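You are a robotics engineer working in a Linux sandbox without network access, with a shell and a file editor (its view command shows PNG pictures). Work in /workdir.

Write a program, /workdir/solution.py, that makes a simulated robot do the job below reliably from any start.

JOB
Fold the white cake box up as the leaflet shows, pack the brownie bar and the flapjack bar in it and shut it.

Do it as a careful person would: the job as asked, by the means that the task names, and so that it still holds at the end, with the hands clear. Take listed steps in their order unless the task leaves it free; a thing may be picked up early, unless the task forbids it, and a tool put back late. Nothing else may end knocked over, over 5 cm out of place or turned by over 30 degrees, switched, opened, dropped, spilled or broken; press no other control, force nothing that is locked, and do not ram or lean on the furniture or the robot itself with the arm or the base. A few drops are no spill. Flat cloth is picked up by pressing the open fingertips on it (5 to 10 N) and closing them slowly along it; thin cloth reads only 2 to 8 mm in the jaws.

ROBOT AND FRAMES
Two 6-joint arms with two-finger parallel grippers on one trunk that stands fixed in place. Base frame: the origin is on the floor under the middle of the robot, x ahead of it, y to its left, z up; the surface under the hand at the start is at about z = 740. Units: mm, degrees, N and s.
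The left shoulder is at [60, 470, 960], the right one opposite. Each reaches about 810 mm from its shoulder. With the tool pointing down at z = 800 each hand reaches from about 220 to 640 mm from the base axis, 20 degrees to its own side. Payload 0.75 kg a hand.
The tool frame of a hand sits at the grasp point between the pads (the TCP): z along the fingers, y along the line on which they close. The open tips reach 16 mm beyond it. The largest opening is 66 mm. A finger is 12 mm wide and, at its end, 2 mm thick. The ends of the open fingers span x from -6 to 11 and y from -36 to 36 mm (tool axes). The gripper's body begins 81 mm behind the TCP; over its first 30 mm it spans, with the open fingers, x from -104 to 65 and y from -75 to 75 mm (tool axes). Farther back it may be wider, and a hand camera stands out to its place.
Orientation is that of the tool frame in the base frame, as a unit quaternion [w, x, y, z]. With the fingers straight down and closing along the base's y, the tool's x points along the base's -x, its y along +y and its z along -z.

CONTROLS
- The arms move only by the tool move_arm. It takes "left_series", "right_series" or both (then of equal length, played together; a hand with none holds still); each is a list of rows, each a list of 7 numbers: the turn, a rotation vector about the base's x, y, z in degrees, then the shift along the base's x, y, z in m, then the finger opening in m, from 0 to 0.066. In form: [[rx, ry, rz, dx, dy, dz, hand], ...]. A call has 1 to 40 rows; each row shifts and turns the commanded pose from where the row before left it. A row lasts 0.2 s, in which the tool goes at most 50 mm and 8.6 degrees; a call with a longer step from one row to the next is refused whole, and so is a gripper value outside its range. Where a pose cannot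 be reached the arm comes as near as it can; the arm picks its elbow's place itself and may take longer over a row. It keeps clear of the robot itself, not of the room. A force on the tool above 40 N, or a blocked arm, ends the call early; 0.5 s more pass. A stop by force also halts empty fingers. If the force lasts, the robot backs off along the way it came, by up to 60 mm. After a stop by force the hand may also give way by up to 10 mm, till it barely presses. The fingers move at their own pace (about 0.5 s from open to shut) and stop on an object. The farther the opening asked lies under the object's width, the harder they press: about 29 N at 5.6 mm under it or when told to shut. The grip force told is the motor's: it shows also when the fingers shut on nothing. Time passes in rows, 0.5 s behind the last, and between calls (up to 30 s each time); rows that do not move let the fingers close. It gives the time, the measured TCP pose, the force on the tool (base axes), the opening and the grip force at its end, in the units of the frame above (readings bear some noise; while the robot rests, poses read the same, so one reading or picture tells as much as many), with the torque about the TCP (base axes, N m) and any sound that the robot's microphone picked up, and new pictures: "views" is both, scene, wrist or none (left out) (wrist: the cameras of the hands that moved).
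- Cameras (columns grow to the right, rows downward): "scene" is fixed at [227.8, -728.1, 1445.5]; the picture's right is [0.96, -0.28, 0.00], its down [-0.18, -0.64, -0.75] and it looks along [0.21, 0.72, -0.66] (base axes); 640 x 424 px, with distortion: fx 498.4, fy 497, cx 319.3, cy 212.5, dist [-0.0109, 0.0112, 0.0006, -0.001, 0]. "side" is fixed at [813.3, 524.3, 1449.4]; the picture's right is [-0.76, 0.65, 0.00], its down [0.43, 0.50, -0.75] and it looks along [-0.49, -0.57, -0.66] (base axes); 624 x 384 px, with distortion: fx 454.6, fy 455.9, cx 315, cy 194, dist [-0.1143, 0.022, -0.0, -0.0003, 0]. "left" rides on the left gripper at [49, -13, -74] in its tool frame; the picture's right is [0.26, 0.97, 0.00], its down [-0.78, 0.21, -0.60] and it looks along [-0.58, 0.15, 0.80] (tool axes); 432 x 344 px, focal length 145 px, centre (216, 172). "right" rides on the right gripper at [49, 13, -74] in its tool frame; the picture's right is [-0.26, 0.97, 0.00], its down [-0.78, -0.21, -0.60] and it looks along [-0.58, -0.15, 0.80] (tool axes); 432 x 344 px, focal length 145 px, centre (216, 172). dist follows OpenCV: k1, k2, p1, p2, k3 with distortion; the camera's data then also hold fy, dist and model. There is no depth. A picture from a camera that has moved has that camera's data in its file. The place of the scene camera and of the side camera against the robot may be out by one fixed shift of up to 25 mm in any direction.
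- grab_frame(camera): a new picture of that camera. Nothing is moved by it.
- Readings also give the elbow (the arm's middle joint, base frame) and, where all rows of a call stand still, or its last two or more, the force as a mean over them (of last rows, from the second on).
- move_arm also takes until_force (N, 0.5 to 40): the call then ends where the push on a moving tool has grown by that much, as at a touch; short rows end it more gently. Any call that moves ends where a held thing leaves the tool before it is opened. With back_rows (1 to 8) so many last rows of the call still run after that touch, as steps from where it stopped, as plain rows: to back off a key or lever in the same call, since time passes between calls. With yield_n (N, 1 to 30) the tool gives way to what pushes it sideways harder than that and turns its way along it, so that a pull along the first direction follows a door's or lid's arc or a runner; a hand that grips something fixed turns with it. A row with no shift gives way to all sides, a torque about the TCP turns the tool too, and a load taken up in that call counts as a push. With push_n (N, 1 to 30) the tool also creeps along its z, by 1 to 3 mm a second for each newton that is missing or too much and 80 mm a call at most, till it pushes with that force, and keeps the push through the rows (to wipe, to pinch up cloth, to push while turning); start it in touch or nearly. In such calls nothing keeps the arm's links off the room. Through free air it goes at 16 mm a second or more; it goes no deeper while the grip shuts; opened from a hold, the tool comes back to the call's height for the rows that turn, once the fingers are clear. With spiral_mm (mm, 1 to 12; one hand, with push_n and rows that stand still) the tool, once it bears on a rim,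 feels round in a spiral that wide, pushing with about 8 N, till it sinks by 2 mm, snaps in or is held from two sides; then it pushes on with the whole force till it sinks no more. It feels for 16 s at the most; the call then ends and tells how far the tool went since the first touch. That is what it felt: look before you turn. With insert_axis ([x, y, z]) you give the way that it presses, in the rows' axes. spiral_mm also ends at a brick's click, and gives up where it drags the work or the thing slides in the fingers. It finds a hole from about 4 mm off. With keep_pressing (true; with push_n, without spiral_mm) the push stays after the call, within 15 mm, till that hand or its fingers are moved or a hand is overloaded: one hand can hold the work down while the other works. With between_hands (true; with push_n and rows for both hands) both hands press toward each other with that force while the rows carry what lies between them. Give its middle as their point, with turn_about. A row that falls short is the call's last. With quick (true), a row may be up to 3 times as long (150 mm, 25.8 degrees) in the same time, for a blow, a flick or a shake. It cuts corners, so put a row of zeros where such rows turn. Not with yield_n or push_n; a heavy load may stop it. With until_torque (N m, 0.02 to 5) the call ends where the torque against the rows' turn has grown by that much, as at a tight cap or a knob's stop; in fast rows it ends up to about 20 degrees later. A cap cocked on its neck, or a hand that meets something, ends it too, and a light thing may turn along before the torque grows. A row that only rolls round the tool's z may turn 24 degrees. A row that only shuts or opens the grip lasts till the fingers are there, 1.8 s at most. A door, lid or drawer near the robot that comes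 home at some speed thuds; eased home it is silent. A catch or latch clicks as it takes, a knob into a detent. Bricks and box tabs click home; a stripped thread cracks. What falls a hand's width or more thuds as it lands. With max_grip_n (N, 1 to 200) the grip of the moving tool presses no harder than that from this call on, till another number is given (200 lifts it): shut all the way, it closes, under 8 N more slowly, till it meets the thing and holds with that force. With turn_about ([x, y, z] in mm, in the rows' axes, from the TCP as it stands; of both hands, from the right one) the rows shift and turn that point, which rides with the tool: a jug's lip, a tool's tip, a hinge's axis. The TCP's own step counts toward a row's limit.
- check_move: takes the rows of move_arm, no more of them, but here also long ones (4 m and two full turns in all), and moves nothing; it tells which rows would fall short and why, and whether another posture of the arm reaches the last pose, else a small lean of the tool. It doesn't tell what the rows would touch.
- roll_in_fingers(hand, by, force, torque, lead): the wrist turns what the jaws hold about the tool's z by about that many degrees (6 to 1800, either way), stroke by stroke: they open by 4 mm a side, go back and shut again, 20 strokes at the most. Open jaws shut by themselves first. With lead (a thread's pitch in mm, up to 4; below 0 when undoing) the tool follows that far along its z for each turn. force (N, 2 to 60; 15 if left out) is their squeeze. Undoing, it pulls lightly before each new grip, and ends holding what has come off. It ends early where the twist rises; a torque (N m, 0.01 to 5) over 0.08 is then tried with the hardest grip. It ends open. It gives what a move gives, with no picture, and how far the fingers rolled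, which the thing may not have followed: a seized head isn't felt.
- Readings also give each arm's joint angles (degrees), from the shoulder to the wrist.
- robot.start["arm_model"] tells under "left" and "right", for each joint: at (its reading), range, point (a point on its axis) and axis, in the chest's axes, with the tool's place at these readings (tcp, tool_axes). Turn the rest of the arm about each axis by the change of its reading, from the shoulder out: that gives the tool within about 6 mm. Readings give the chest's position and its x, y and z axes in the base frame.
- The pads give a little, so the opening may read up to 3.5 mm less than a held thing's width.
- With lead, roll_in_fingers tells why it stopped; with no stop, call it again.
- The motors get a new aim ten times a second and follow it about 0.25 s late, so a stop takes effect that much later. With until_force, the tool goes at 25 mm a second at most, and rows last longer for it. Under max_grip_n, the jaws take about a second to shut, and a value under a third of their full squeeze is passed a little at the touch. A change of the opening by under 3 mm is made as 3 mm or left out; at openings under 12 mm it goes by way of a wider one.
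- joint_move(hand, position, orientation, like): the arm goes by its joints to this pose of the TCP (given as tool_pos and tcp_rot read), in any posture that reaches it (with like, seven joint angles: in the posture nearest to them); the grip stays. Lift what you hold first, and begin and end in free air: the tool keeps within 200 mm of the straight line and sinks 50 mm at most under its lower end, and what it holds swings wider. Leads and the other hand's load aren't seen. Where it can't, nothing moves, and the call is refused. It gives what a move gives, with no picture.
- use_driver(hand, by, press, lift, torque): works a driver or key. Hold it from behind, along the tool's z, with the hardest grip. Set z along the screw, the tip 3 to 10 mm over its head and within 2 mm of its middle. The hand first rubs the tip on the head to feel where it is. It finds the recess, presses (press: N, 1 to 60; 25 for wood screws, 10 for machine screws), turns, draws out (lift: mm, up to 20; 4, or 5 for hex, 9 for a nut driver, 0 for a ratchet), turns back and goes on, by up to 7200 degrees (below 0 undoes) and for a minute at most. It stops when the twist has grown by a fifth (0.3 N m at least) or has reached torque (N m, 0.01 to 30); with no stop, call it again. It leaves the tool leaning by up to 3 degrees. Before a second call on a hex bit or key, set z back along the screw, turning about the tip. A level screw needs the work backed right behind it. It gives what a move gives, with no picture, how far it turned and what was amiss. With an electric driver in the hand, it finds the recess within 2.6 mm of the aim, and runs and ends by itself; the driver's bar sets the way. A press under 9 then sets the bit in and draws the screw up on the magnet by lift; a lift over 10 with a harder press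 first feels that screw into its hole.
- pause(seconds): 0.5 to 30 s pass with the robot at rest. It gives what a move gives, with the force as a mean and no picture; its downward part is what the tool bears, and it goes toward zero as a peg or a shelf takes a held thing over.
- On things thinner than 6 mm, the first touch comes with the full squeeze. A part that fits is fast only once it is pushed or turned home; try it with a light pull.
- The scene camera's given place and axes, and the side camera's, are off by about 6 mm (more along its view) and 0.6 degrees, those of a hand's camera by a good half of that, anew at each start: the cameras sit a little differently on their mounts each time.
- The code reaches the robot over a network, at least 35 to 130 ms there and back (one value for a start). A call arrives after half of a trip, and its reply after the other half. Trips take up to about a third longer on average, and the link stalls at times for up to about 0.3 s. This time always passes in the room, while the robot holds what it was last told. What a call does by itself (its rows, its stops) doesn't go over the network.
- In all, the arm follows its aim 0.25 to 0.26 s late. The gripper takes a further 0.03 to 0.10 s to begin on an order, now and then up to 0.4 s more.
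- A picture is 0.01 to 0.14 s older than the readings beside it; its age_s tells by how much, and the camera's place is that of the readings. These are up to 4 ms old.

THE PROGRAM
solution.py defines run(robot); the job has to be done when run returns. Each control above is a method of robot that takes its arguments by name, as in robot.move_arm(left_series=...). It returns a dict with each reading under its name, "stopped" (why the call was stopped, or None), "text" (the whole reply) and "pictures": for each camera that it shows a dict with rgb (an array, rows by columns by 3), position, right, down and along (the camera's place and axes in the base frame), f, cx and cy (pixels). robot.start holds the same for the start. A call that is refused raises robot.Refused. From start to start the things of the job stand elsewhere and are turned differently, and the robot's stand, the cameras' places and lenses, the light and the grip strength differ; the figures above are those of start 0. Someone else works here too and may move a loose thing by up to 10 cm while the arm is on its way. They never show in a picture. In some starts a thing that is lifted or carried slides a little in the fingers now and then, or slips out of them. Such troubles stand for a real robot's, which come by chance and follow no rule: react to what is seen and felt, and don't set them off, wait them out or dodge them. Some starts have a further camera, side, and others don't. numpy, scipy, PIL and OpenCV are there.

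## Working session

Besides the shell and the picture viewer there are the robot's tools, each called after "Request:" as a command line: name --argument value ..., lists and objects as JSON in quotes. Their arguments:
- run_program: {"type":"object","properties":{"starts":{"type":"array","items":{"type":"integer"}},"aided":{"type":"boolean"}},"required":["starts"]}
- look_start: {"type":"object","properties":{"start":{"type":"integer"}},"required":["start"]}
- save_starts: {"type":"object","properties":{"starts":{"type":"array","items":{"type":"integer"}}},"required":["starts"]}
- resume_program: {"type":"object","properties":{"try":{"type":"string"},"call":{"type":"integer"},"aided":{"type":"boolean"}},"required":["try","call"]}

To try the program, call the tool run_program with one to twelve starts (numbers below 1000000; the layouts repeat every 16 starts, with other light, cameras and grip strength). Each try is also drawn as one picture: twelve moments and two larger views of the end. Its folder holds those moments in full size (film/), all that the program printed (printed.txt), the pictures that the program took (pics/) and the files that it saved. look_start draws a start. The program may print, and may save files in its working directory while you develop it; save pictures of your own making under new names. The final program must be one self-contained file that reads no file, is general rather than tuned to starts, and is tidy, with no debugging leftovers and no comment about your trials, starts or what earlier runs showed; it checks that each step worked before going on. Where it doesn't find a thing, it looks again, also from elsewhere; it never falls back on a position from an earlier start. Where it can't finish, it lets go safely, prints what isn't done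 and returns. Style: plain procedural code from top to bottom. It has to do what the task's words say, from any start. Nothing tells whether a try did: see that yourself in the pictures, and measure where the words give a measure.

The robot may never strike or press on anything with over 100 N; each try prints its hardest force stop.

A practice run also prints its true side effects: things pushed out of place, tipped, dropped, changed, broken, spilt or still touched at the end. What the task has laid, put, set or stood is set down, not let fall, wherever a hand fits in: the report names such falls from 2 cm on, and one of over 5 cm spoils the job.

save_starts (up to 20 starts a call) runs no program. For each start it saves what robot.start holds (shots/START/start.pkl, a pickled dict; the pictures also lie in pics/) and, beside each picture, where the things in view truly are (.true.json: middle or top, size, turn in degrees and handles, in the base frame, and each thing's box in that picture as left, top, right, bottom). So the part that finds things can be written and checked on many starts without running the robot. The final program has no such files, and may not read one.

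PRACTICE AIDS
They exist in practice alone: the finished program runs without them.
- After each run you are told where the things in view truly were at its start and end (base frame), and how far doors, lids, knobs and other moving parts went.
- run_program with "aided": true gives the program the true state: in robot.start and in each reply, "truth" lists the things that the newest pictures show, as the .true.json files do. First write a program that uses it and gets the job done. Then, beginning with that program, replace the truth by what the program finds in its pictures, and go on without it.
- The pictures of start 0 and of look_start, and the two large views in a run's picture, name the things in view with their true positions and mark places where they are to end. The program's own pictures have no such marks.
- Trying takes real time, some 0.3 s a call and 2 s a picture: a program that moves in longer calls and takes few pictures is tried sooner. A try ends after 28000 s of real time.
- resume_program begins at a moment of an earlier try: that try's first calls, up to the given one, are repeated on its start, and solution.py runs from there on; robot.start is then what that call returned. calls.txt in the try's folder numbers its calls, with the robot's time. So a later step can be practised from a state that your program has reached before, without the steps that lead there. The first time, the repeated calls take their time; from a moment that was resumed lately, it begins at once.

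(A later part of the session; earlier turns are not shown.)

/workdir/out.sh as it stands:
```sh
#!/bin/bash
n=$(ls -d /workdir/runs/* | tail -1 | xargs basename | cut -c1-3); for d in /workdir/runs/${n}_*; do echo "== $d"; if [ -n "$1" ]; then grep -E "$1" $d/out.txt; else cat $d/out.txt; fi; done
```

Request:
resume_program --try "013_start13" --call 88 --aided true

```text
start 13: the program ran to its end; ended at 276 s after 27 calls; force stops 0; side effects: cake box is still touched; picture: runs/016_start13/film.png
truly, at the start (base frame, mm): white cake box middle [364.0, -102.0, 742.0], turned 156.0 degrees; brownie bar middle [355.0, 180.0, 749.0], turned 138.0 degrees; white cake box inside top [363.0, -104.0, 743.0], turned 156.0 degrees; flapjack bar middle [493.0, 163.0, 749.0], turned 89.0 degrees; white cake box back wall middle [318.0, -206.0, 742.0], turned to -0.0 degrees (shut 90.0, open 0.0); white cake box right side middle [264.0, -59.0, 742.0], turned to 0.0 degrees (shut 90.0, open 0.0); white cake box right back ear middle [220.0, -162.0, 742.0], turned to 0.0 degrees (shut 90.0, open 0.0); white cake box left side middle [463.0, -146.0, 742.0], turned to -0.0 degrees (shut 90.0, open 0.0); white cake box front wall middle [409.0, 2.0, 742.0], turned to -0.0 degrees (shut 90.0, open 0.0); white cake box left back ear middle [418.0, -249.0, 742.0], turned to 0.0 degrees (shut 90.0, open 0.0); white cake box right front ear middle [310.0, 44.0, 742.0], turned to -0.0 degrees (shut 90.0, open 0.0); white cake box wall top middle [421.0, 29.0, 742.0], turned to 0.0 degrees (shut 90.0, open 0.0); white cake box lid middle [275.0, -305.0, 741.0], turned to 0.0 degrees (shut 90.0, open 0.0); white cake box left front ear middle [508.0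, -42.0, 742.0], turned to 0.0 degrees (shut 90.0, open 0.0); white cake box right lid wing middle [184.0, -269.0, 742.0], turned to 0.0 degrees (shut 90.0, open 0.0); white cake box inner wall middle [433.0, 56.0, 742.0], turned to 0.0 degrees (shut 90.0, open 0.0)
truly, at the end (base frame, mm): white cake box middle [387.0, -41.0, 741.0], turned 176.0 degrees; brownie bar middle [475.0, 296.0, 749.0], turned 83.0 degrees; white cake box inside top [387.0, -43.0, 743.0], turned 176.0 degrees; flapjack bar middle [328.0, 290.0, 749.0], turned 90.0 degrees; white cake box front wall middle [395.0, 72.0, 742.0], turned to 0.1 degrees (shut 90.0, open 0.0); white cake box left back ear middle [472.0, -159.0, 766.0], turned to 0.0 degrees (shut 90.0, open 0.0); white cake box left side middle [479.0, -47.0, 766.0], turned to 67.2 degrees (shut 90.0, open 0.0); white cake box right side middle [297.0, -35.0, 767.0], turned to 70.0 degrees (shut 90.0, open 0.0); white cake box wall top middle [397.0, 102.0, 742.0], turned to 0.0 degrees (shut 90.0, open 0.0); white cake box right front ear middle [304.0, 77.0, 766.0], turned to -0.5 degrees (shut 90.0, open 0.0); white cake box left front ear middle [486.0, 65.0, 766.0], turned to 0.0 degrees (shut 90.0, open 0.0); white cake box back wall middle [380.0, -154.0, 741.0], turned to 0.0 degrees (shut 90.0, open 0.0); white cake box inner wall middle [399.0, 131.0, 742.0], turned to 0.0 degrees (shut 90.0, open 0.0); white cake box right back ear middle [289.0, -147.0, 766.0], turned to -0.5 degrees (shut 90.0, open 0.0); white cake box left lid wing middle [470.0, -271.0, 742.0], turned to 0.1 degrees (shut 90.0, open 0.0); white cake box lid middle [373.0, -262.0, 741.0], turned to -0.0 degrees (shut 90.0, open 0.0)
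truly, parts that move: white cake box back wall turns from 90 (shut) to 0 (open) degrees: -0 at the start, -0 to -0 on the way, 0 at the end; white cake box right side turns from 90 (shut) to 0 (open) degrees: 0 at the start, 0 to 138.5 on the way, 70 at the end; white cake box right back ear turns from 90 (shut) to 0 (open) degrees: 0 at the start, -6.2 to 0.1 on the way, -0.5 at the end; white cake box left side turns from 90 (shut) to 0 (open) degrees: -0 at the start, -0 to 132.3 on the way, 67.2 at the end; white cake box front wall turns from 90 (shut) to 0 (open) degrees: -0 at the start, -0 to 0.1 on the way, 0.1 at the end; white cake box left back ear turns from 90 (shut) to 0 (open) degrees: 0 at the start, 0 to 0 on the way, 0 at the end; white cake box right front ear turns from 90 (shut) to 0 (open) degrees: -0 at the start, -6.3 to -0 on the way, -0.5 at the end; white cake box wall top turns from 90 (shut) to 0 (open) degrees: 0 at the start, 0 to 0 on the way, 0 at the end
```

```bash
cd /workdir && ./out.sh | cut -c1-200
```

```text
== /workdir/runs/016_start13
#92 touch L tip=[ 0.7 22.7  5.8] miss=[ 0.7 -2.3  3.8] F=[-8.  9.  9.] w=0 
#93 press L tip=[ 0.5 22.4  5.3] miss=[0. 0. 0.] F=[ 14. -16.  23.] w=0 
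#96 in R tip=[-105.3  -54.8    2. ] miss=[-4.2  0.2  0.4] F=[-14.  -7.  13.] w=66 
#97 arc R tip=[-92.6 -56.   30.8] miss=[-0.2 -1.  -2.5] F=[-12.   1.  -8.] w=66 dbox [-1.6  1.   0.7] RS=33
#98 off R tip=[-108.8  -55.4   39.8] miss=[ 1.3 -0.4  1. ] F=[ 7. 13. -5.] w=66 dbox [-1.6  1.   0.7] RS=11
#100 up R tip=[-69.3 -56.7  41.9] miss=[-6.5 -1.7 -1.7] F=[-6. -4. -8.] w=66 dbox [-1.6  1.   0.7] RS=68
#101 over R tip=[-22.5 -54.4  27.9] miss=[-1.9  0.6  1.3] F=[-16. -14.  10.] w=66 dbox [-1.6  1.   0.7] RS=138 RFE=-6 RBE=-6
#102 free R tip=[-74.2 -55.1  72.8] miss=[-0.6 -0.1  1.6] F=[ 9. 12. -5.] w=66 dbox [-1.6  1.   0.7] RS=70
#104 located [53  0] [391.3 -43.2  -2.6]
#107 in R tip=[101.4 -55.6   2.2] miss=[ 0.3 -0.6  0.6] F=[29. 18.  0.] w=66 
#108 arc R tip=[ 90.8 -58.1  30.1] miss=[-1.6 -3.1 -3.2] F=[33. 17. -2.] w=66 dbox [-3.3  2.2 -1.4] RS=70 LS=31
#109 off R tip=[107.5 -56.1  37.8] miss=[-2.6 -1.1 -1. ] F=[-24. -18.   1.] w=66 dbox [-4.3  2.2 -1.4] RS=70 LS=10
#111 up R tip=[ 67.3 -53.9  48.6] miss=[4.5 1.1 5. ] F=[22. 18. -2.] w=66 dbox [-4.3  2.2 -1.4] RS=70 LS=67
#112 over R tip=[ 21.6 -54.3  31.3] miss=[1.  0.7 4.6] F=[15. 11.  0.] w=66 dbox [-4.3  2.2 -1.4] RS=70 LS=132
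#113 free R tip=[ 72.  -58.2  69.8] miss=[-1.6 -3.2 -1.3] F=[-18. -16.  -0.] w=66 dbox [-4.3  2.2 -1.4] RS=70 LS=67
#115 located [68  0] [389.1 -42.5  -3.8]
CHECKPOINT sides 115
```

```bash
cd /workdir && ls && cat core.py
```

```text
CAL.pkl
__pycache__
ba.py
cal.py
calfix.py
core.py
d1.py
dev.py
dr.py
dry.py
exp
fit0.py
fits.pkl
geo.py
half.npy
job1.py
job2.py
kin.py
lay.py
lay2.py
leaf.py
lib0.py
mk.sh
mont.py
off.py
out.sh
pickposes.py
pics
plot.py
poses.pkl
rect.py
runs
shots
solution.py
st.py
start0
t1.py
t2.py
tips.py
tipsdev.py
top.py
trk.py
trk2.py
trk3.py
trk4.py
v
vis.py
import numpy as np
import cv2
from scipy.ndimage import map_coordinates
from scipy.optimize import least_squares
from scipy.spatial.transform import Rotation

# ---------------------------------------------------------------- geometry

HANDS = ("left", "right")
TABLE = 740.0
TIP = np.array([3.5, 0.0, 16.0])            # middle of the shut fingers' edge, tool frame
JOINTS = [0, 1, 3, 4, 5, 6]                 # the readings list a fixed joint too
STIFFNESS = np.array([200.0, 260, 230, 70, 150, 70])    # N m per radian at each joint
state = {}


class Failed(Exception):
    """A step could not be done."""


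def unit(v):
    v = np.asarray(v, float)
    return v / np.linalg.norm(v)


def turn(rotvec):
    return cv2.Rodrigues(np.asarray(rotvec, float))[0]


def rotvec(R):
    return Rotation.from_matrix(R).as_rotvec()


def frame(z, y):
    """Tool axes with the fingers along z, closing as nearly along y as can be."""
    z = unit(z)
    y = unit(y - z * np.dot(y, z))
    return np.column_stack([np.cross(y, z), y, z])


def read_pose(reply, hand):
    w, x, y, z = reply[hand + "_tcp_rot"]
    return np.array(reply[hand + "_tool_pos"], float), Rotation.from_quat([x, y, z, w]).as_matrix()


# ---------------------------------------------------------------- arm model

def forward(arm, q):
    """TCP, tool axes, joint points and joint axes at the joint angles q."""
    R, t, points, axes = np.eye(3), np.zeros(3), np.empty((6, 3)), np.empty((6, 3))
    for i in range(6):
        points[i], axes[i] = R @ arm["point"][i] + t, R @ arm["axis"][i]
        R = R @ turn(arm["axis"][i] * (q[i] - arm["at"][i]))
        t = points[i] - R @ arm["point"][i]
    return R @ arm["tcp"] + t, R @ arm["axes"], points, axes


def inverse(arm, p, R, q):
    """Joint angles near q for a pose, and the distance that is left."""
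    q = q.copy()
    for _ in range(40):
        p0, R0, points, axes = forward(arm, q)
        error = np.concatenate([p - p0, 200 * cv2.Rodrigues(R @ R0.T)[0].ravel()])
        if np.abs(error).max() < 0.01:
            break
        J = np.vstack([np.cross(axes, p0 - points).T, 200 * axes.T])
        step = np.linalg.solve(J.T @ J + np.eye(6), J.T @ error)
        q = np.clip(q + step * min(1, 0.4 / (np.abs(step).max() + 1e-12)), *arm["range"].T)
    return q, np.linalg.norm(error)


def gravity(arm, q):
    """Rough torque of the arm's own weight at each joint, N m."""
    p, R, points, axes = forward(arm, q)
    masses = ((1, 0.8, 0.3 * points[1] + 0.7 * points[2]), (2, 0.32, (points[2] + points[3]) / 2),
              (3, 0.41, 0.3 * points[3] + 0.7 * points[4]), (4, 0.12, (points[4] + points[5]) / 2),
              (5, 0.6, p + R @ [-20, 0, -105]))
    torque = np.zeros(6)
    for last, mass, at in masses:
        lever = at - points[:last + 1]
        torque[:last + 1] += 0.00981 * mass * (axes[:last + 1, 1] * lever[:, 0] - axes[:last + 1, 0] * lever[:, 1])
    return torque


def true_pose(arm, q, cal=None):
    """Where the TCP really is at the joint readings q.  cal: joint zeros, tilt and shift of the foot, camera mount."""
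    cal = arm["cal"] if cal is None else cal
    p, R = forward(arm, q + np.radians(cal[:6]))[:2]
    tilt, foot = turn(np.radians(cal[6:9])), arm["point"][1]
    return foot + tilt @ (p - foot) + cal[9:12], tilt @ R


def joints_for(arm, p, R, q):
    """Joint readings at which the TCP really has this pose."""
    cal = arm["cal"]
    tilt, foot, zero = turn(np.radians(cal[6:9])), arm["point"][1], np.radians(cal[:6])
    q, left = inverse(arm, foot + tilt.T @ (p - foot - cal[9:12]), tilt.T @ R, q + zero)
    return q - zero, left


def take_readings(reply):
    for hand in HANDS:
        arm = state[hand]
        if hand + "_tool_pos" in reply:
            q = np.radians(np.array(reply[hand + "_joint angles"])[JOINTS])
            p, R = read_pose(reply, hand)
            for _ in range(2):
                p0, R0, points, axes = forward(arm, q)
                J = np.vstack([np.cross(axes, p0 - points).T, 80 * axes.T])
                q = q + np.linalg.solve(J.T @ J + 1500 * np.eye(6), J.T @ np.r_[p - p0, 80 * rotvec(R @ R0.T)])
            arm["q"], arm["width"] = q, reply[hand + "_width"]
            arm["force"] = np.array(reply[hand + "_wrist_force"])
    return reply


def set_up(robot):
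    state.clear()
    state["robot"] = robot
    start = robot.start
    chest, axes = np.array(start["chest position"], float), np.array(start["chest axes"], float)
    for hand in HANDS:
        model = start["arm_model"][hand]
        state[hand] = {
            "at": np.radians(np.array(model["at"])[JOINTS]),
            "range": np.radians(np.array(model["range"])[JOINTS]),
            "point": np.array(model["point"])[JOINTS] + [0, 0, round(chest[2])],
            "axis": np.array([unit(a) for a in np.array(model["axis"])[JOINTS]]),
            "tcp": np.array(model["tcp"]) + [0, 0, round(chest[2])],
            "axes": Rotation.from_matrix(np.array(model["tool_axes"]).T).as_matrix(),
            "cal": np.zeros(18),
            "lead": np.zeros((2, 6)),
            "push": np.zeros(3),
            "opening": float(start[hand + "_width"])}
    take_readings(start)
    for hand in HANDS:
        arm = state[hand]
        arm["aim"] = arm["q"] + dead_band(arm, arm["q"]).mean(0)
        arm["goal"] = true_pose(arm, arm["q"])


# ---------------------------------------------------------------- motion

def dead_band(arm, q):
    """How far the command has to lead each joint to move it down (row 0) and up (row 1)."""
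    torque = gravity(arm, q)
    sag = -torque * [0, 0.21, 0.12, 0.5, 0.1, 0]
    friction = np.array([0.18, 0.45 + 0.1 * abs(torque[1]), 0.55, 0.2, 0.27, 0.25])
    return np.radians([sag - friction, sag + friction]) + arm["lead"]


def interpolate(hand, way, step, degrees):
    """Short steps from the hand's last goal through waypoints (position, axes, opening[, force of the fingertips])."""
    arm = state[hand]
    (p0, R0), w0, f0, poses = arm["goal"], arm["opening"], arm["push"], []
    for p, R, w, *force in way:
        p, R, w = p0 if p is None else np.asarray(p, float), R0 if R is None else R, w0 if w is None else w
        f = np.asarray(force[0], float) if force else np.zeros(3)
        rv = rotvec(R @ R0.T)
        a, b = p0 + R0 @ TIP, p + R @ TIP
        n = int(max(np.linalg.norm(b - a) / step, np.degrees(np.linalg.norm(rv)) / degrees, np.linalg.norm(f - f0) / 8)) + 1
        for t in np.arange(1, n + 1) / n:
            Rt = turn(rv * t) @ R0
            poses.append((a + t * (b - a) - Rt @ TIP, Rt, w, f0 + t * (f - f0)))
        p0, R0, w0, f0 = p, R, w, f
    return poses


def force_lead(arm, q, force):
    """How far the command has to lead each joint for the fingertips to push with this force."""
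    p, R, points, axes = forward(arm, q)
    return np.cross(axes, p + R @ TIP - points) @ force / 1000 / STIFFNESS


def rows_for(hand, poses):
    """move_arm rows that lead the joints through the poses, with their friction fed forward."""
    arm = state[hand]
    q, at, aim, rows = arm["q"], arm["q"].copy(), arm["aim"].copy(), []
    p0, R0 = forward(arm, aim)[:2]
    way = np.zeros(6)
    for p, R, w, force in poses:
        q, left = joints_for(arm, p, R, q)
        if left > 3:
            raise Failed("the %s hand can't reach %s" % (hand, np.round(p)))
        band = dead_band(arm, q) + force_lead(arm, q, force)
        moved = np.abs(q - at) > np.radians([0.04, 0.05, 0.08, 0.15, 0.1, 0.2])
        way = np.where(moved, np.sign(q - at), way)
        at = np.where(moved, q, at)
        aim = np.where(moved, q + np.where(way > 0, band[1], band[0]), np.clip(aim, at + band[0], at + band[1]))
        p1, R1 = forward(arm, aim)[:2]
        rv = np.degrees(rotvec(R1 @ R0.T))
        n = int(max(np.linalg.norm(p1 - p0) / 48, np.linalg.norm(rv) / 8.4)) + 1
        rows += [[*(rv / n).tolist(), *((p1 - p0) / n / 1000).tolist(), min(66.0, max(0.0, float(w))) / 1000]] * n
        p0, R0 = p1, R1
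    return rows, {"aim": aim, "wanted": q, "way": way, "goal": poses[-1][:2], "opening": poses[-1][2],
                  "push": poses[-1][3]}


def move(left=None, right=None, step=25.0, degrees=6.0, free=True, **options):
    """Move the hands through their waypoints; in free air the friction estimate learns from the result."""
    series, plans = {}, {}
    for hand, way in (("left", left), ("right", right)):
        if way is not None:
            way = [way] if isinstance(way, tuple) else way
            series[hand], plans[hand] = rows_for(hand, interpolate(hand, way, step, degrees))
    count = max(len(rows) for rows in series.values()) + 1
    for hand, rows in series.items():
        rows += [[0.0] * 6 + [rows[-1][6]]] * (count - len(rows))
    views = options.pop("views", None)
    for first in range(0, count, 40):
        if views and first + 40 >= count:
            options["views"] = views
        reply = take_readings(state["robot"].move_arm(
            **{hand + "_series": rows[first:first + 40] for hand, rows in series.items()}, **options))
        if reply["stopped"]:
            break
    for hand, plan in plans.items():
        arm = state[hand]
        arm.update(plan)
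        if reply["stopped"]:
            arm["aim"] = arm["q"] + dead_band(arm, arm["q"]).mean(0)
            arm["goal"], arm["push"] = true_pose(arm, arm["q"]), np.zeros(3)
        elif free:
            miss = np.clip(plan["wanted"] - arm["q"], -0.03, 0.03)
            arm["lead"] += miss * np.where(plan["way"] == [[-1], [1]], 0.8, 0.4) * (plan["way"] != 0)
    return reply


def bear(hand, force):
    """Let the fingertips, where they now touch, push with this force."""
    arm = state[hand]
    lead = force_lead(arm, arm["q"], force)
    band = dead_band(arm, arm["q"])
    aim = arm["q"] + lead + band.mean(0) + np.clip(lead / 0.003, -1, 1) * (band[1] - band[0]) / 2
    (p0, R0), (p1, R1) = forward(arm, arm["aim"])[:2], forward(arm, aim)[:2]
    row = [*(np.degrees(rotvec(R1 @ R0.T)) / 4).tolist(), *((p1 - p0) / 4000).tolist(), arm["opening"] / 1000]
    take_readings(state["robot"].move_arm(**{hand + "_series": [row] * 4}))
    arm["aim"], arm["goal"], arm["push"] = aim, true_pose(arm, arm["q"]), np.asarray(force, float)


def tip_of(hand):
    p, R = true_pose(state[hand], state[hand]["q"])
    return p + R @ TIP


def miss_of(hand):
    p, R = state[hand]["goal"]
    return tip_of(hand) - (p + R @ TIP)


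def settle(*hands, within=1.2, tries=4):
    """Repeat the last goal till the fingertips are on it."""
    for _ in range(tries):
        off = [hand for hand in hands if np.linalg.norm(miss_of(hand)) > within]
        if not off:
            break
        move(**{hand: (None, None, None) for hand in off})


def posture(hand, pose):
    """Joint angles for a pose with the wrist bent the usual way, or None if it is out of reach."""
    arm = state[hand]
    for roll in (0.0, 2.0, -2.0):
        q, left = joints_for(arm, *pose[:2], np.array([0.9, 0.4, 1.3, 0.0, 1.0, roll]))
        if left < 0.5 and q[4] > 0.15 and q[2] > 0.3 and abs(q[3]) < 2.4 and abs(q[5]) < 2.95:
            return q
    return None


def swing(hand, pose, start=None):
    """Waypoints that take the arm to a pose by its joints."""
    arm = state[hand]
    q0 = joints_for(arm, *(start or arm["goal"])[:2], arm["q"])[0]
    q1 = posture(hand, pose)
    if q1 is None:
        raise Failed("the %s hand can't reach %s" % (hand, np.round(pose[0])))
    count = int(np.abs(q1 - q0).max() / 0.1) + 1
    return [(*true_pose(arm, q0 + (q1 - q0) * (i + 1) / count), pose[2]) for i in range(count)]


def raised(pose, height):
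    """The pose with its fingertips at least this high over the table."""
    p, R = pose[:2]
    return p + [0, 0, max(0.0, TABLE + height - (p + R @ TIP)[2])], R, pose[2] if len(pose) > 2 else None


def travel(hand, pose, height=110.0, **options):
    """Go up to a safe height, across, and down to the pose."""
    up = raised(state[hand]["goal"], height)
    return move(**{hand: [up] + swing(hand, raised(pose, height), up) + [pose]}, step=35, degrees=8, **options)
```

```bash
cd /workdir && cat vis.py
```

```text
# ---------------------------------------------------------------- the blank

# Box frame: origin under the middle of the floor, Y toward the front wall, X across, Z up.
CARD = 3.0
HALF_OUTLINE = np.array([
    (0, 198.8), (28, 198.8), (28, 201.7), (62, 201.7), (62, 198.8), (76.1, 198.8), (79.2, 146.3), (83, 144), (123, 144),
    (133.1, 124), (133.1, 84), (135, 84), (135, -84), (133.1, -84), (133.1, -123), (123, -143.2), (83, -143.2),
    (76.8, -145.5), (91.7, -150.7), (106.6, -166.6), (122.4, -195.2), (122.4, -278.9), (77.1, -296.6), (77.1, -303),
    (72.7, -303), (60.7, -347.9), (0, -347.9)])
OUTLINE = np.vstack([HALF_OUTLINE, HALF_OUTLINE[::-1] * [-1, 1]])
BAR = np.array([46.0, 100.0, 18.0])
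BAR_END = np.array([(-23, 19), (23, 19), (23, 50), (-23, 50)], float)


def place_of(pose):
    """Origin and axes of something that lies on the table at (x, y, yaw in degrees)."""
    return np.array([pose[0], pose[1], TABLE]), turn([0, 0, np.radians(pose[2])])


def samples_along(corners, spacing=6.0):
    """Points along a line of corners, with the line's direction at each."""
    points, along = [], []
    for a, b in zip(corners[:-1], corners[1:]):
        length = np.linalg.norm(b - a)
        if length > 10:
            for t in np.linspace(2.5 / length, 1 - 2.5 / length, max(2, int(length / spacing))):
                points.append(a + t * (b - a))
                along.append((b - a) / length)
    return np.array(points), np.array(along)


def flat_edges(below=np.inf):
    """Points, directions and outward normals of the flat blank's outline, as far as it lies below this Y."""
    points, along = samples_along(np.c_[OUTLINE, np.full(len(OUTLINE), CARD - 0.5)])
    keep = points[:, 1] < below
    return points[keep], along[keep], np.cross([0, 0, 1], along[keep])


# ---------------------------------------------------------------- cameras

def views_in(reply):
    """The pictures of a reply, each with its camera's data and its pixels sorted by colour."""
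    views = []
    for name, picture in (reply.get("pictures") or {}).items():
        view = {key: picture[key] for key in ("f", "fy", "cx", "cy", "dist") if key in picture}
        place = np.array(picture["position"], float)
        axes = Rotation.from_matrix(np.column_stack([picture["right"], picture["down"], picture["along"]])).as_matrix()
        if name in HANDS:
            arm = state[name]
            p, R = forward(arm, arm["q"])[:2]
            place, axes = arm.setdefault("mount", (R.T @ (place - p), R.T @ axes))
            view["q"] = arm["q"].copy()
        else:
            state.setdefault(name, {"cal": np.zeros(6)})
        rgb = np.asarray(picture["rgb"], np.float32)
        soft = cv2.GaussianBlur(rgb, (0, 0), 1.2)
        light = soft.mean(2)
        bright = light > np.percentile(light, 92)
        tint = np.log((soft[..., 1] + 4) / (soft[..., 0] + 4))
        tint -= np.percentile(tint[bright], 30)
        blue = np.log((soft[..., 2] + 4) / (soft[..., 1] + 4))
        blue -= np.median(blue[bright & (np.abs(tint) < 0.05)])
        view.update(name=name, place=place, axes=axes, rgb=rgb, red=cv2.GaussianBlur(rgb[..., 0], (0, 0), 0.6),
                    table=(tint > 0.14) & (light > 25),
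                    card=(np.abs(tint) < 0.08) & (light > 0.55 * np.percentile(light, 95)),
                    brownie=(tint < -0.15) & (blue > -0.3) & (light > 20), flapjack=(tint < -0.06) & (blue < -0.4))
        views.append(view)
    return views


def camera_pose(view, cal=None):
    cal = state[view["name"]]["cal"] if cal is None else cal
    p, R = true_pose(state[view["name"]], view["q"], cal) if "q" in view else (np.zeros(3), np.eye(3))
    return p + R @ (view["place"] + cal[-6:-3]), R @ turn(np.radians(cal[-3:])) @ view["axes"]


def project(view, points, pose=None):
    """Pixel (column, row) of each point; far outside the picture for points behind the camera."""
    place, axes = pose or camera_pose(view)
    local = (points - place) @ axes
    x, y = (local[..., :2] / np.maximum(local[..., 2:], 1e-3)).T
    if "dist" in view:
        k1, k2, p1, p2, k3 = view["dist"]
        r = np.minimum(x * x + y * y, 1.5)
        gain = 1 + k1 * r + k2 * r ** 2 + k3 * r ** 3
        x, y = x * gain + 2 * p1 * x * y + p2 * (r + 2 * x * x), y * gain + p1 * (r + 2 * y * y) + 2 * p2 * x * y
    return np.array([view["f"] * x + view["cx"], view.get("fy", view["f"]) * y + view["cy"]]).T - 0.5


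def sample(image, pixels, order=1):
    pixels = pixels.clip(-9, 3000)
    return map_coordinates(image.astype(np.float32), [pixels[..., 1], pixels[..., 0]], order=order, cval=0)


def table_grid(middle, reach, cell):
    """Points on the table round (x, y), rows along x and columns along y."""
    x, y = np.meshgrid(*(np.arange(m - r, m + r, cell) for m, r in zip(middle, reach)), indexing="ij")
    return np.dstack([x, y, np.full(x.shape, TABLE)])


def best_match(seen, grid, shapes, margin, yaws):
    """Score and pose (x, y, yaw) at which `seen` is highest inside the shapes and lowest round them."""
    cell = grid[1, 0, 0] - grid[0, 0, 0]
    reach = int((np.linalg.norm(np.vstack(shapes), axis=1).max() + margin) / cell) + 1
    seen = np.pad(seen.astype(np.float32), reach)
    disc = cv2.getStructuringElement(cv2.MORPH_ELLIPSE, (2 * int(margin / cell) + 1,) * 2)
    best = (-np.inf, None)
    for yaw in yaws:
        inside = np.zeros((2 * reach + 1, 2 * reach + 1), np.uint8)
        for shape in shapes:
            corners = shape @ place_of((0, 0, yaw))[1][:2, :2].T / cell + reach
            cv2.fillPoly(inside, [np.round(corners[:, ::-1] * 16).astype(np.int32)], 1, shift=4)
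        around = cv2.dilate(inside, disc) - inside
        score = cv2.matchTemplate(seen, (inside / inside.sum() - around / around.sum()).astype(np.float32), cv2.TM_CCORR)
        spot = np.unravel_index(score.argmax(), score.shape)
        if score[spot] > best[0]:
            best = (score[spot], np.array([*grid[spot][:2], yaw]))
    return best


def search_bar(views, name, near=None, floor=0.0):
    """Score (1 at best) and pose of a bar's two coloured ends; its length lies along the pose's Y."""
    def match(grid, yaws):
        seen, count = 0.0, 0.0
        for view in views:
            low, high = (project(view, grid + [0, 0, floor + height]) for height in (1, BAR[2] - 1))
            colour = np.minimum(sample(view[name], low), sample(view[name], high))
            other = np.maximum(*(sample(view["table"] | view["card"], pixels) for pixels in (low, high)))
            weight = view["f"] / np.linalg.norm(grid - camera_pose(view)[0], axis=2)
            seen, count = seen + colour * weight, count + np.maximum(colour, other) * weight
        return best_match(seen / (count + 0.05), grid, [BAR_END, -BAR_END], 10, yaws)

    rough = match(table_grid(*((near[:2], (150, 150)) if near is not None else ((450, 0), (330, 560))), 4.0), range(0, 180, 10))[1]
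    return match(table_grid(rough[:2], (75, 75), 1.0), rough[2] + np.arange(-10, 10.1, 1.0))


# ---------------------------------------------------------------- finding and measuring the box

def search_blank(views):
    """Score and rough pose of the flat blank: where its outline has card inside and table outside."""
    grid = table_grid((450, -100), (410, 700), 5.0)
    seen = sum(sample(view["card"] * 1.0 - view["table"], project(view, grid), 0) for view in views)
    return best_match(np.clip(seen, -1.5, 1.5), grid, [OUTLINE], 25, range(-180, 180, 4))


def find_edges(view, edges, pose, reach):
    """The model's edge points that show as card against table within `reach` pixels, and where they show."""
    origin, axes = place_of(pose)
    points, along, outward = (part @ axes.T for part in edges)
    points, camera = points + origin, camera_pose(view)
    pixels = project(view, points, camera)
    normal = (project(view, points + along, camera) - pixels)[:, ::-1] * [-1, 1]
    normal *= np.sign(((project(view, points + outward, camera) - pixels) * normal).sum(1))[:, None]
    normal /= np.linalg.norm(normal, axis=1)[:, None] + 1e-9
    steps = np.arange(-reach - 4, reach + 4.01, 0.5)
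    line = pixels[:, None] + steps[None, :, None] * normal[:, None]
    red = sample(view["red"], line)
    drop = (red[:, 7:-9] - red[:, 9:-7]) * sample(view["table"], line[:, 16:], 0) * sample(view["card"], line[:, :-16], 0)
    k = drop.argmax(1).clip(1, drop.shape[1] - 2)
    a, b, c = (drop[np.arange(len(k)), k + i] for i in (-1, 0, 1))
    found = (b > 8) & (a > 0) & (c > 0) & (b >= a) & (b >= c)
    offset = steps[k + 8] + 0.5 * np.clip(0.5 * (a - c) / np.minimum(a - 2 * b + c, -1e-6), -1, 1)
    return edges[0][found], (pixels + offset[:, None] * normal)[found], normal[found]


def edge_errors(view, found, pose, cal):
    origin, axes = place_of(pose)
    return ((project(view, origin + found[0] @ axes.T, camera_pose(view, cal)) - found[1]) * found[2]).sum(1)


ARM_DOUBT = np.array([0.5, 0.5, 0.5, 2.5, 2.5, 2.5, 0.4, 0.4, 0.4, 5, 5, 3, 4, 4, 4, 0.7, 0.7, 0.7])
CAMERA_DOUBT = np.array([15, 15, 15, 0.7, 0.7, 0.7])


def fit_box(views, edges, reaches, calibrate=False):
    """Fit the box's pose, and if asked the errors of arms and cameras, to the edges in the pictures.

    Returns how many edge points of each picture agree with the fit."""
    names = sorted({view["name"] for view in views}) if calibrate else []
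    sizes = np.cumsum([3] + [len(state[name]["cal"]) for name in names])
    slots = {name: np.arange(sizes[i], sizes[i + 1]) for i, name in enumerate(names)}
    x = np.concatenate([state["box"]] + [state[name]["cal"] for name in names])
    prior = np.concatenate([state["box"], np.zeros(len(x) - 3)])
    doubt = np.concatenate([[30, 30, 10]] + [ARM_DOUBT if name in HANDS else CAMERA_DOUBT for name in names])
    for reach in reaches:
        scale = max(0.5, reach / 6)
        found = [find_edges(view, edges, x[:3], reach) for view in views]
        for _ in range(3):
            H, g, agreeing = np.diag(1.0 / doubt ** 2), (x - prior) / doubt ** 2, []
            for view, points in zip(views, found):
                slot = np.r_[0:3, slots[view["name"]]] if calibrate else np.arange(3)
                trials = x[slot] + 0.01 * np.eye(len(slot) + 1, len(slot), -1)
                errors = np.array([edge_errors(view, points, y[:3], y[3:] if calibrate else None) for y in trials])
                e, J = errors[0], (errors[1:] - errors[0]).T / 0.01
                weight = 1 / (1 + (e / scale) ** 2) / max(1.0, scale) ** 2
                H[np.ix_(slot, slot)] += J.T @ (J * weight[:, None])
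                g[slot] += J.T @ (e * weight)
                agreeing.append(int((np.abs(e) < 1.5).sum()))
            x = x - np.linalg.solve(H, g)
        state["box"] = x[:3]
        for name in names:
            state[name]["cal"] = x[slots[name]]
    return np.array(agreeing)
```

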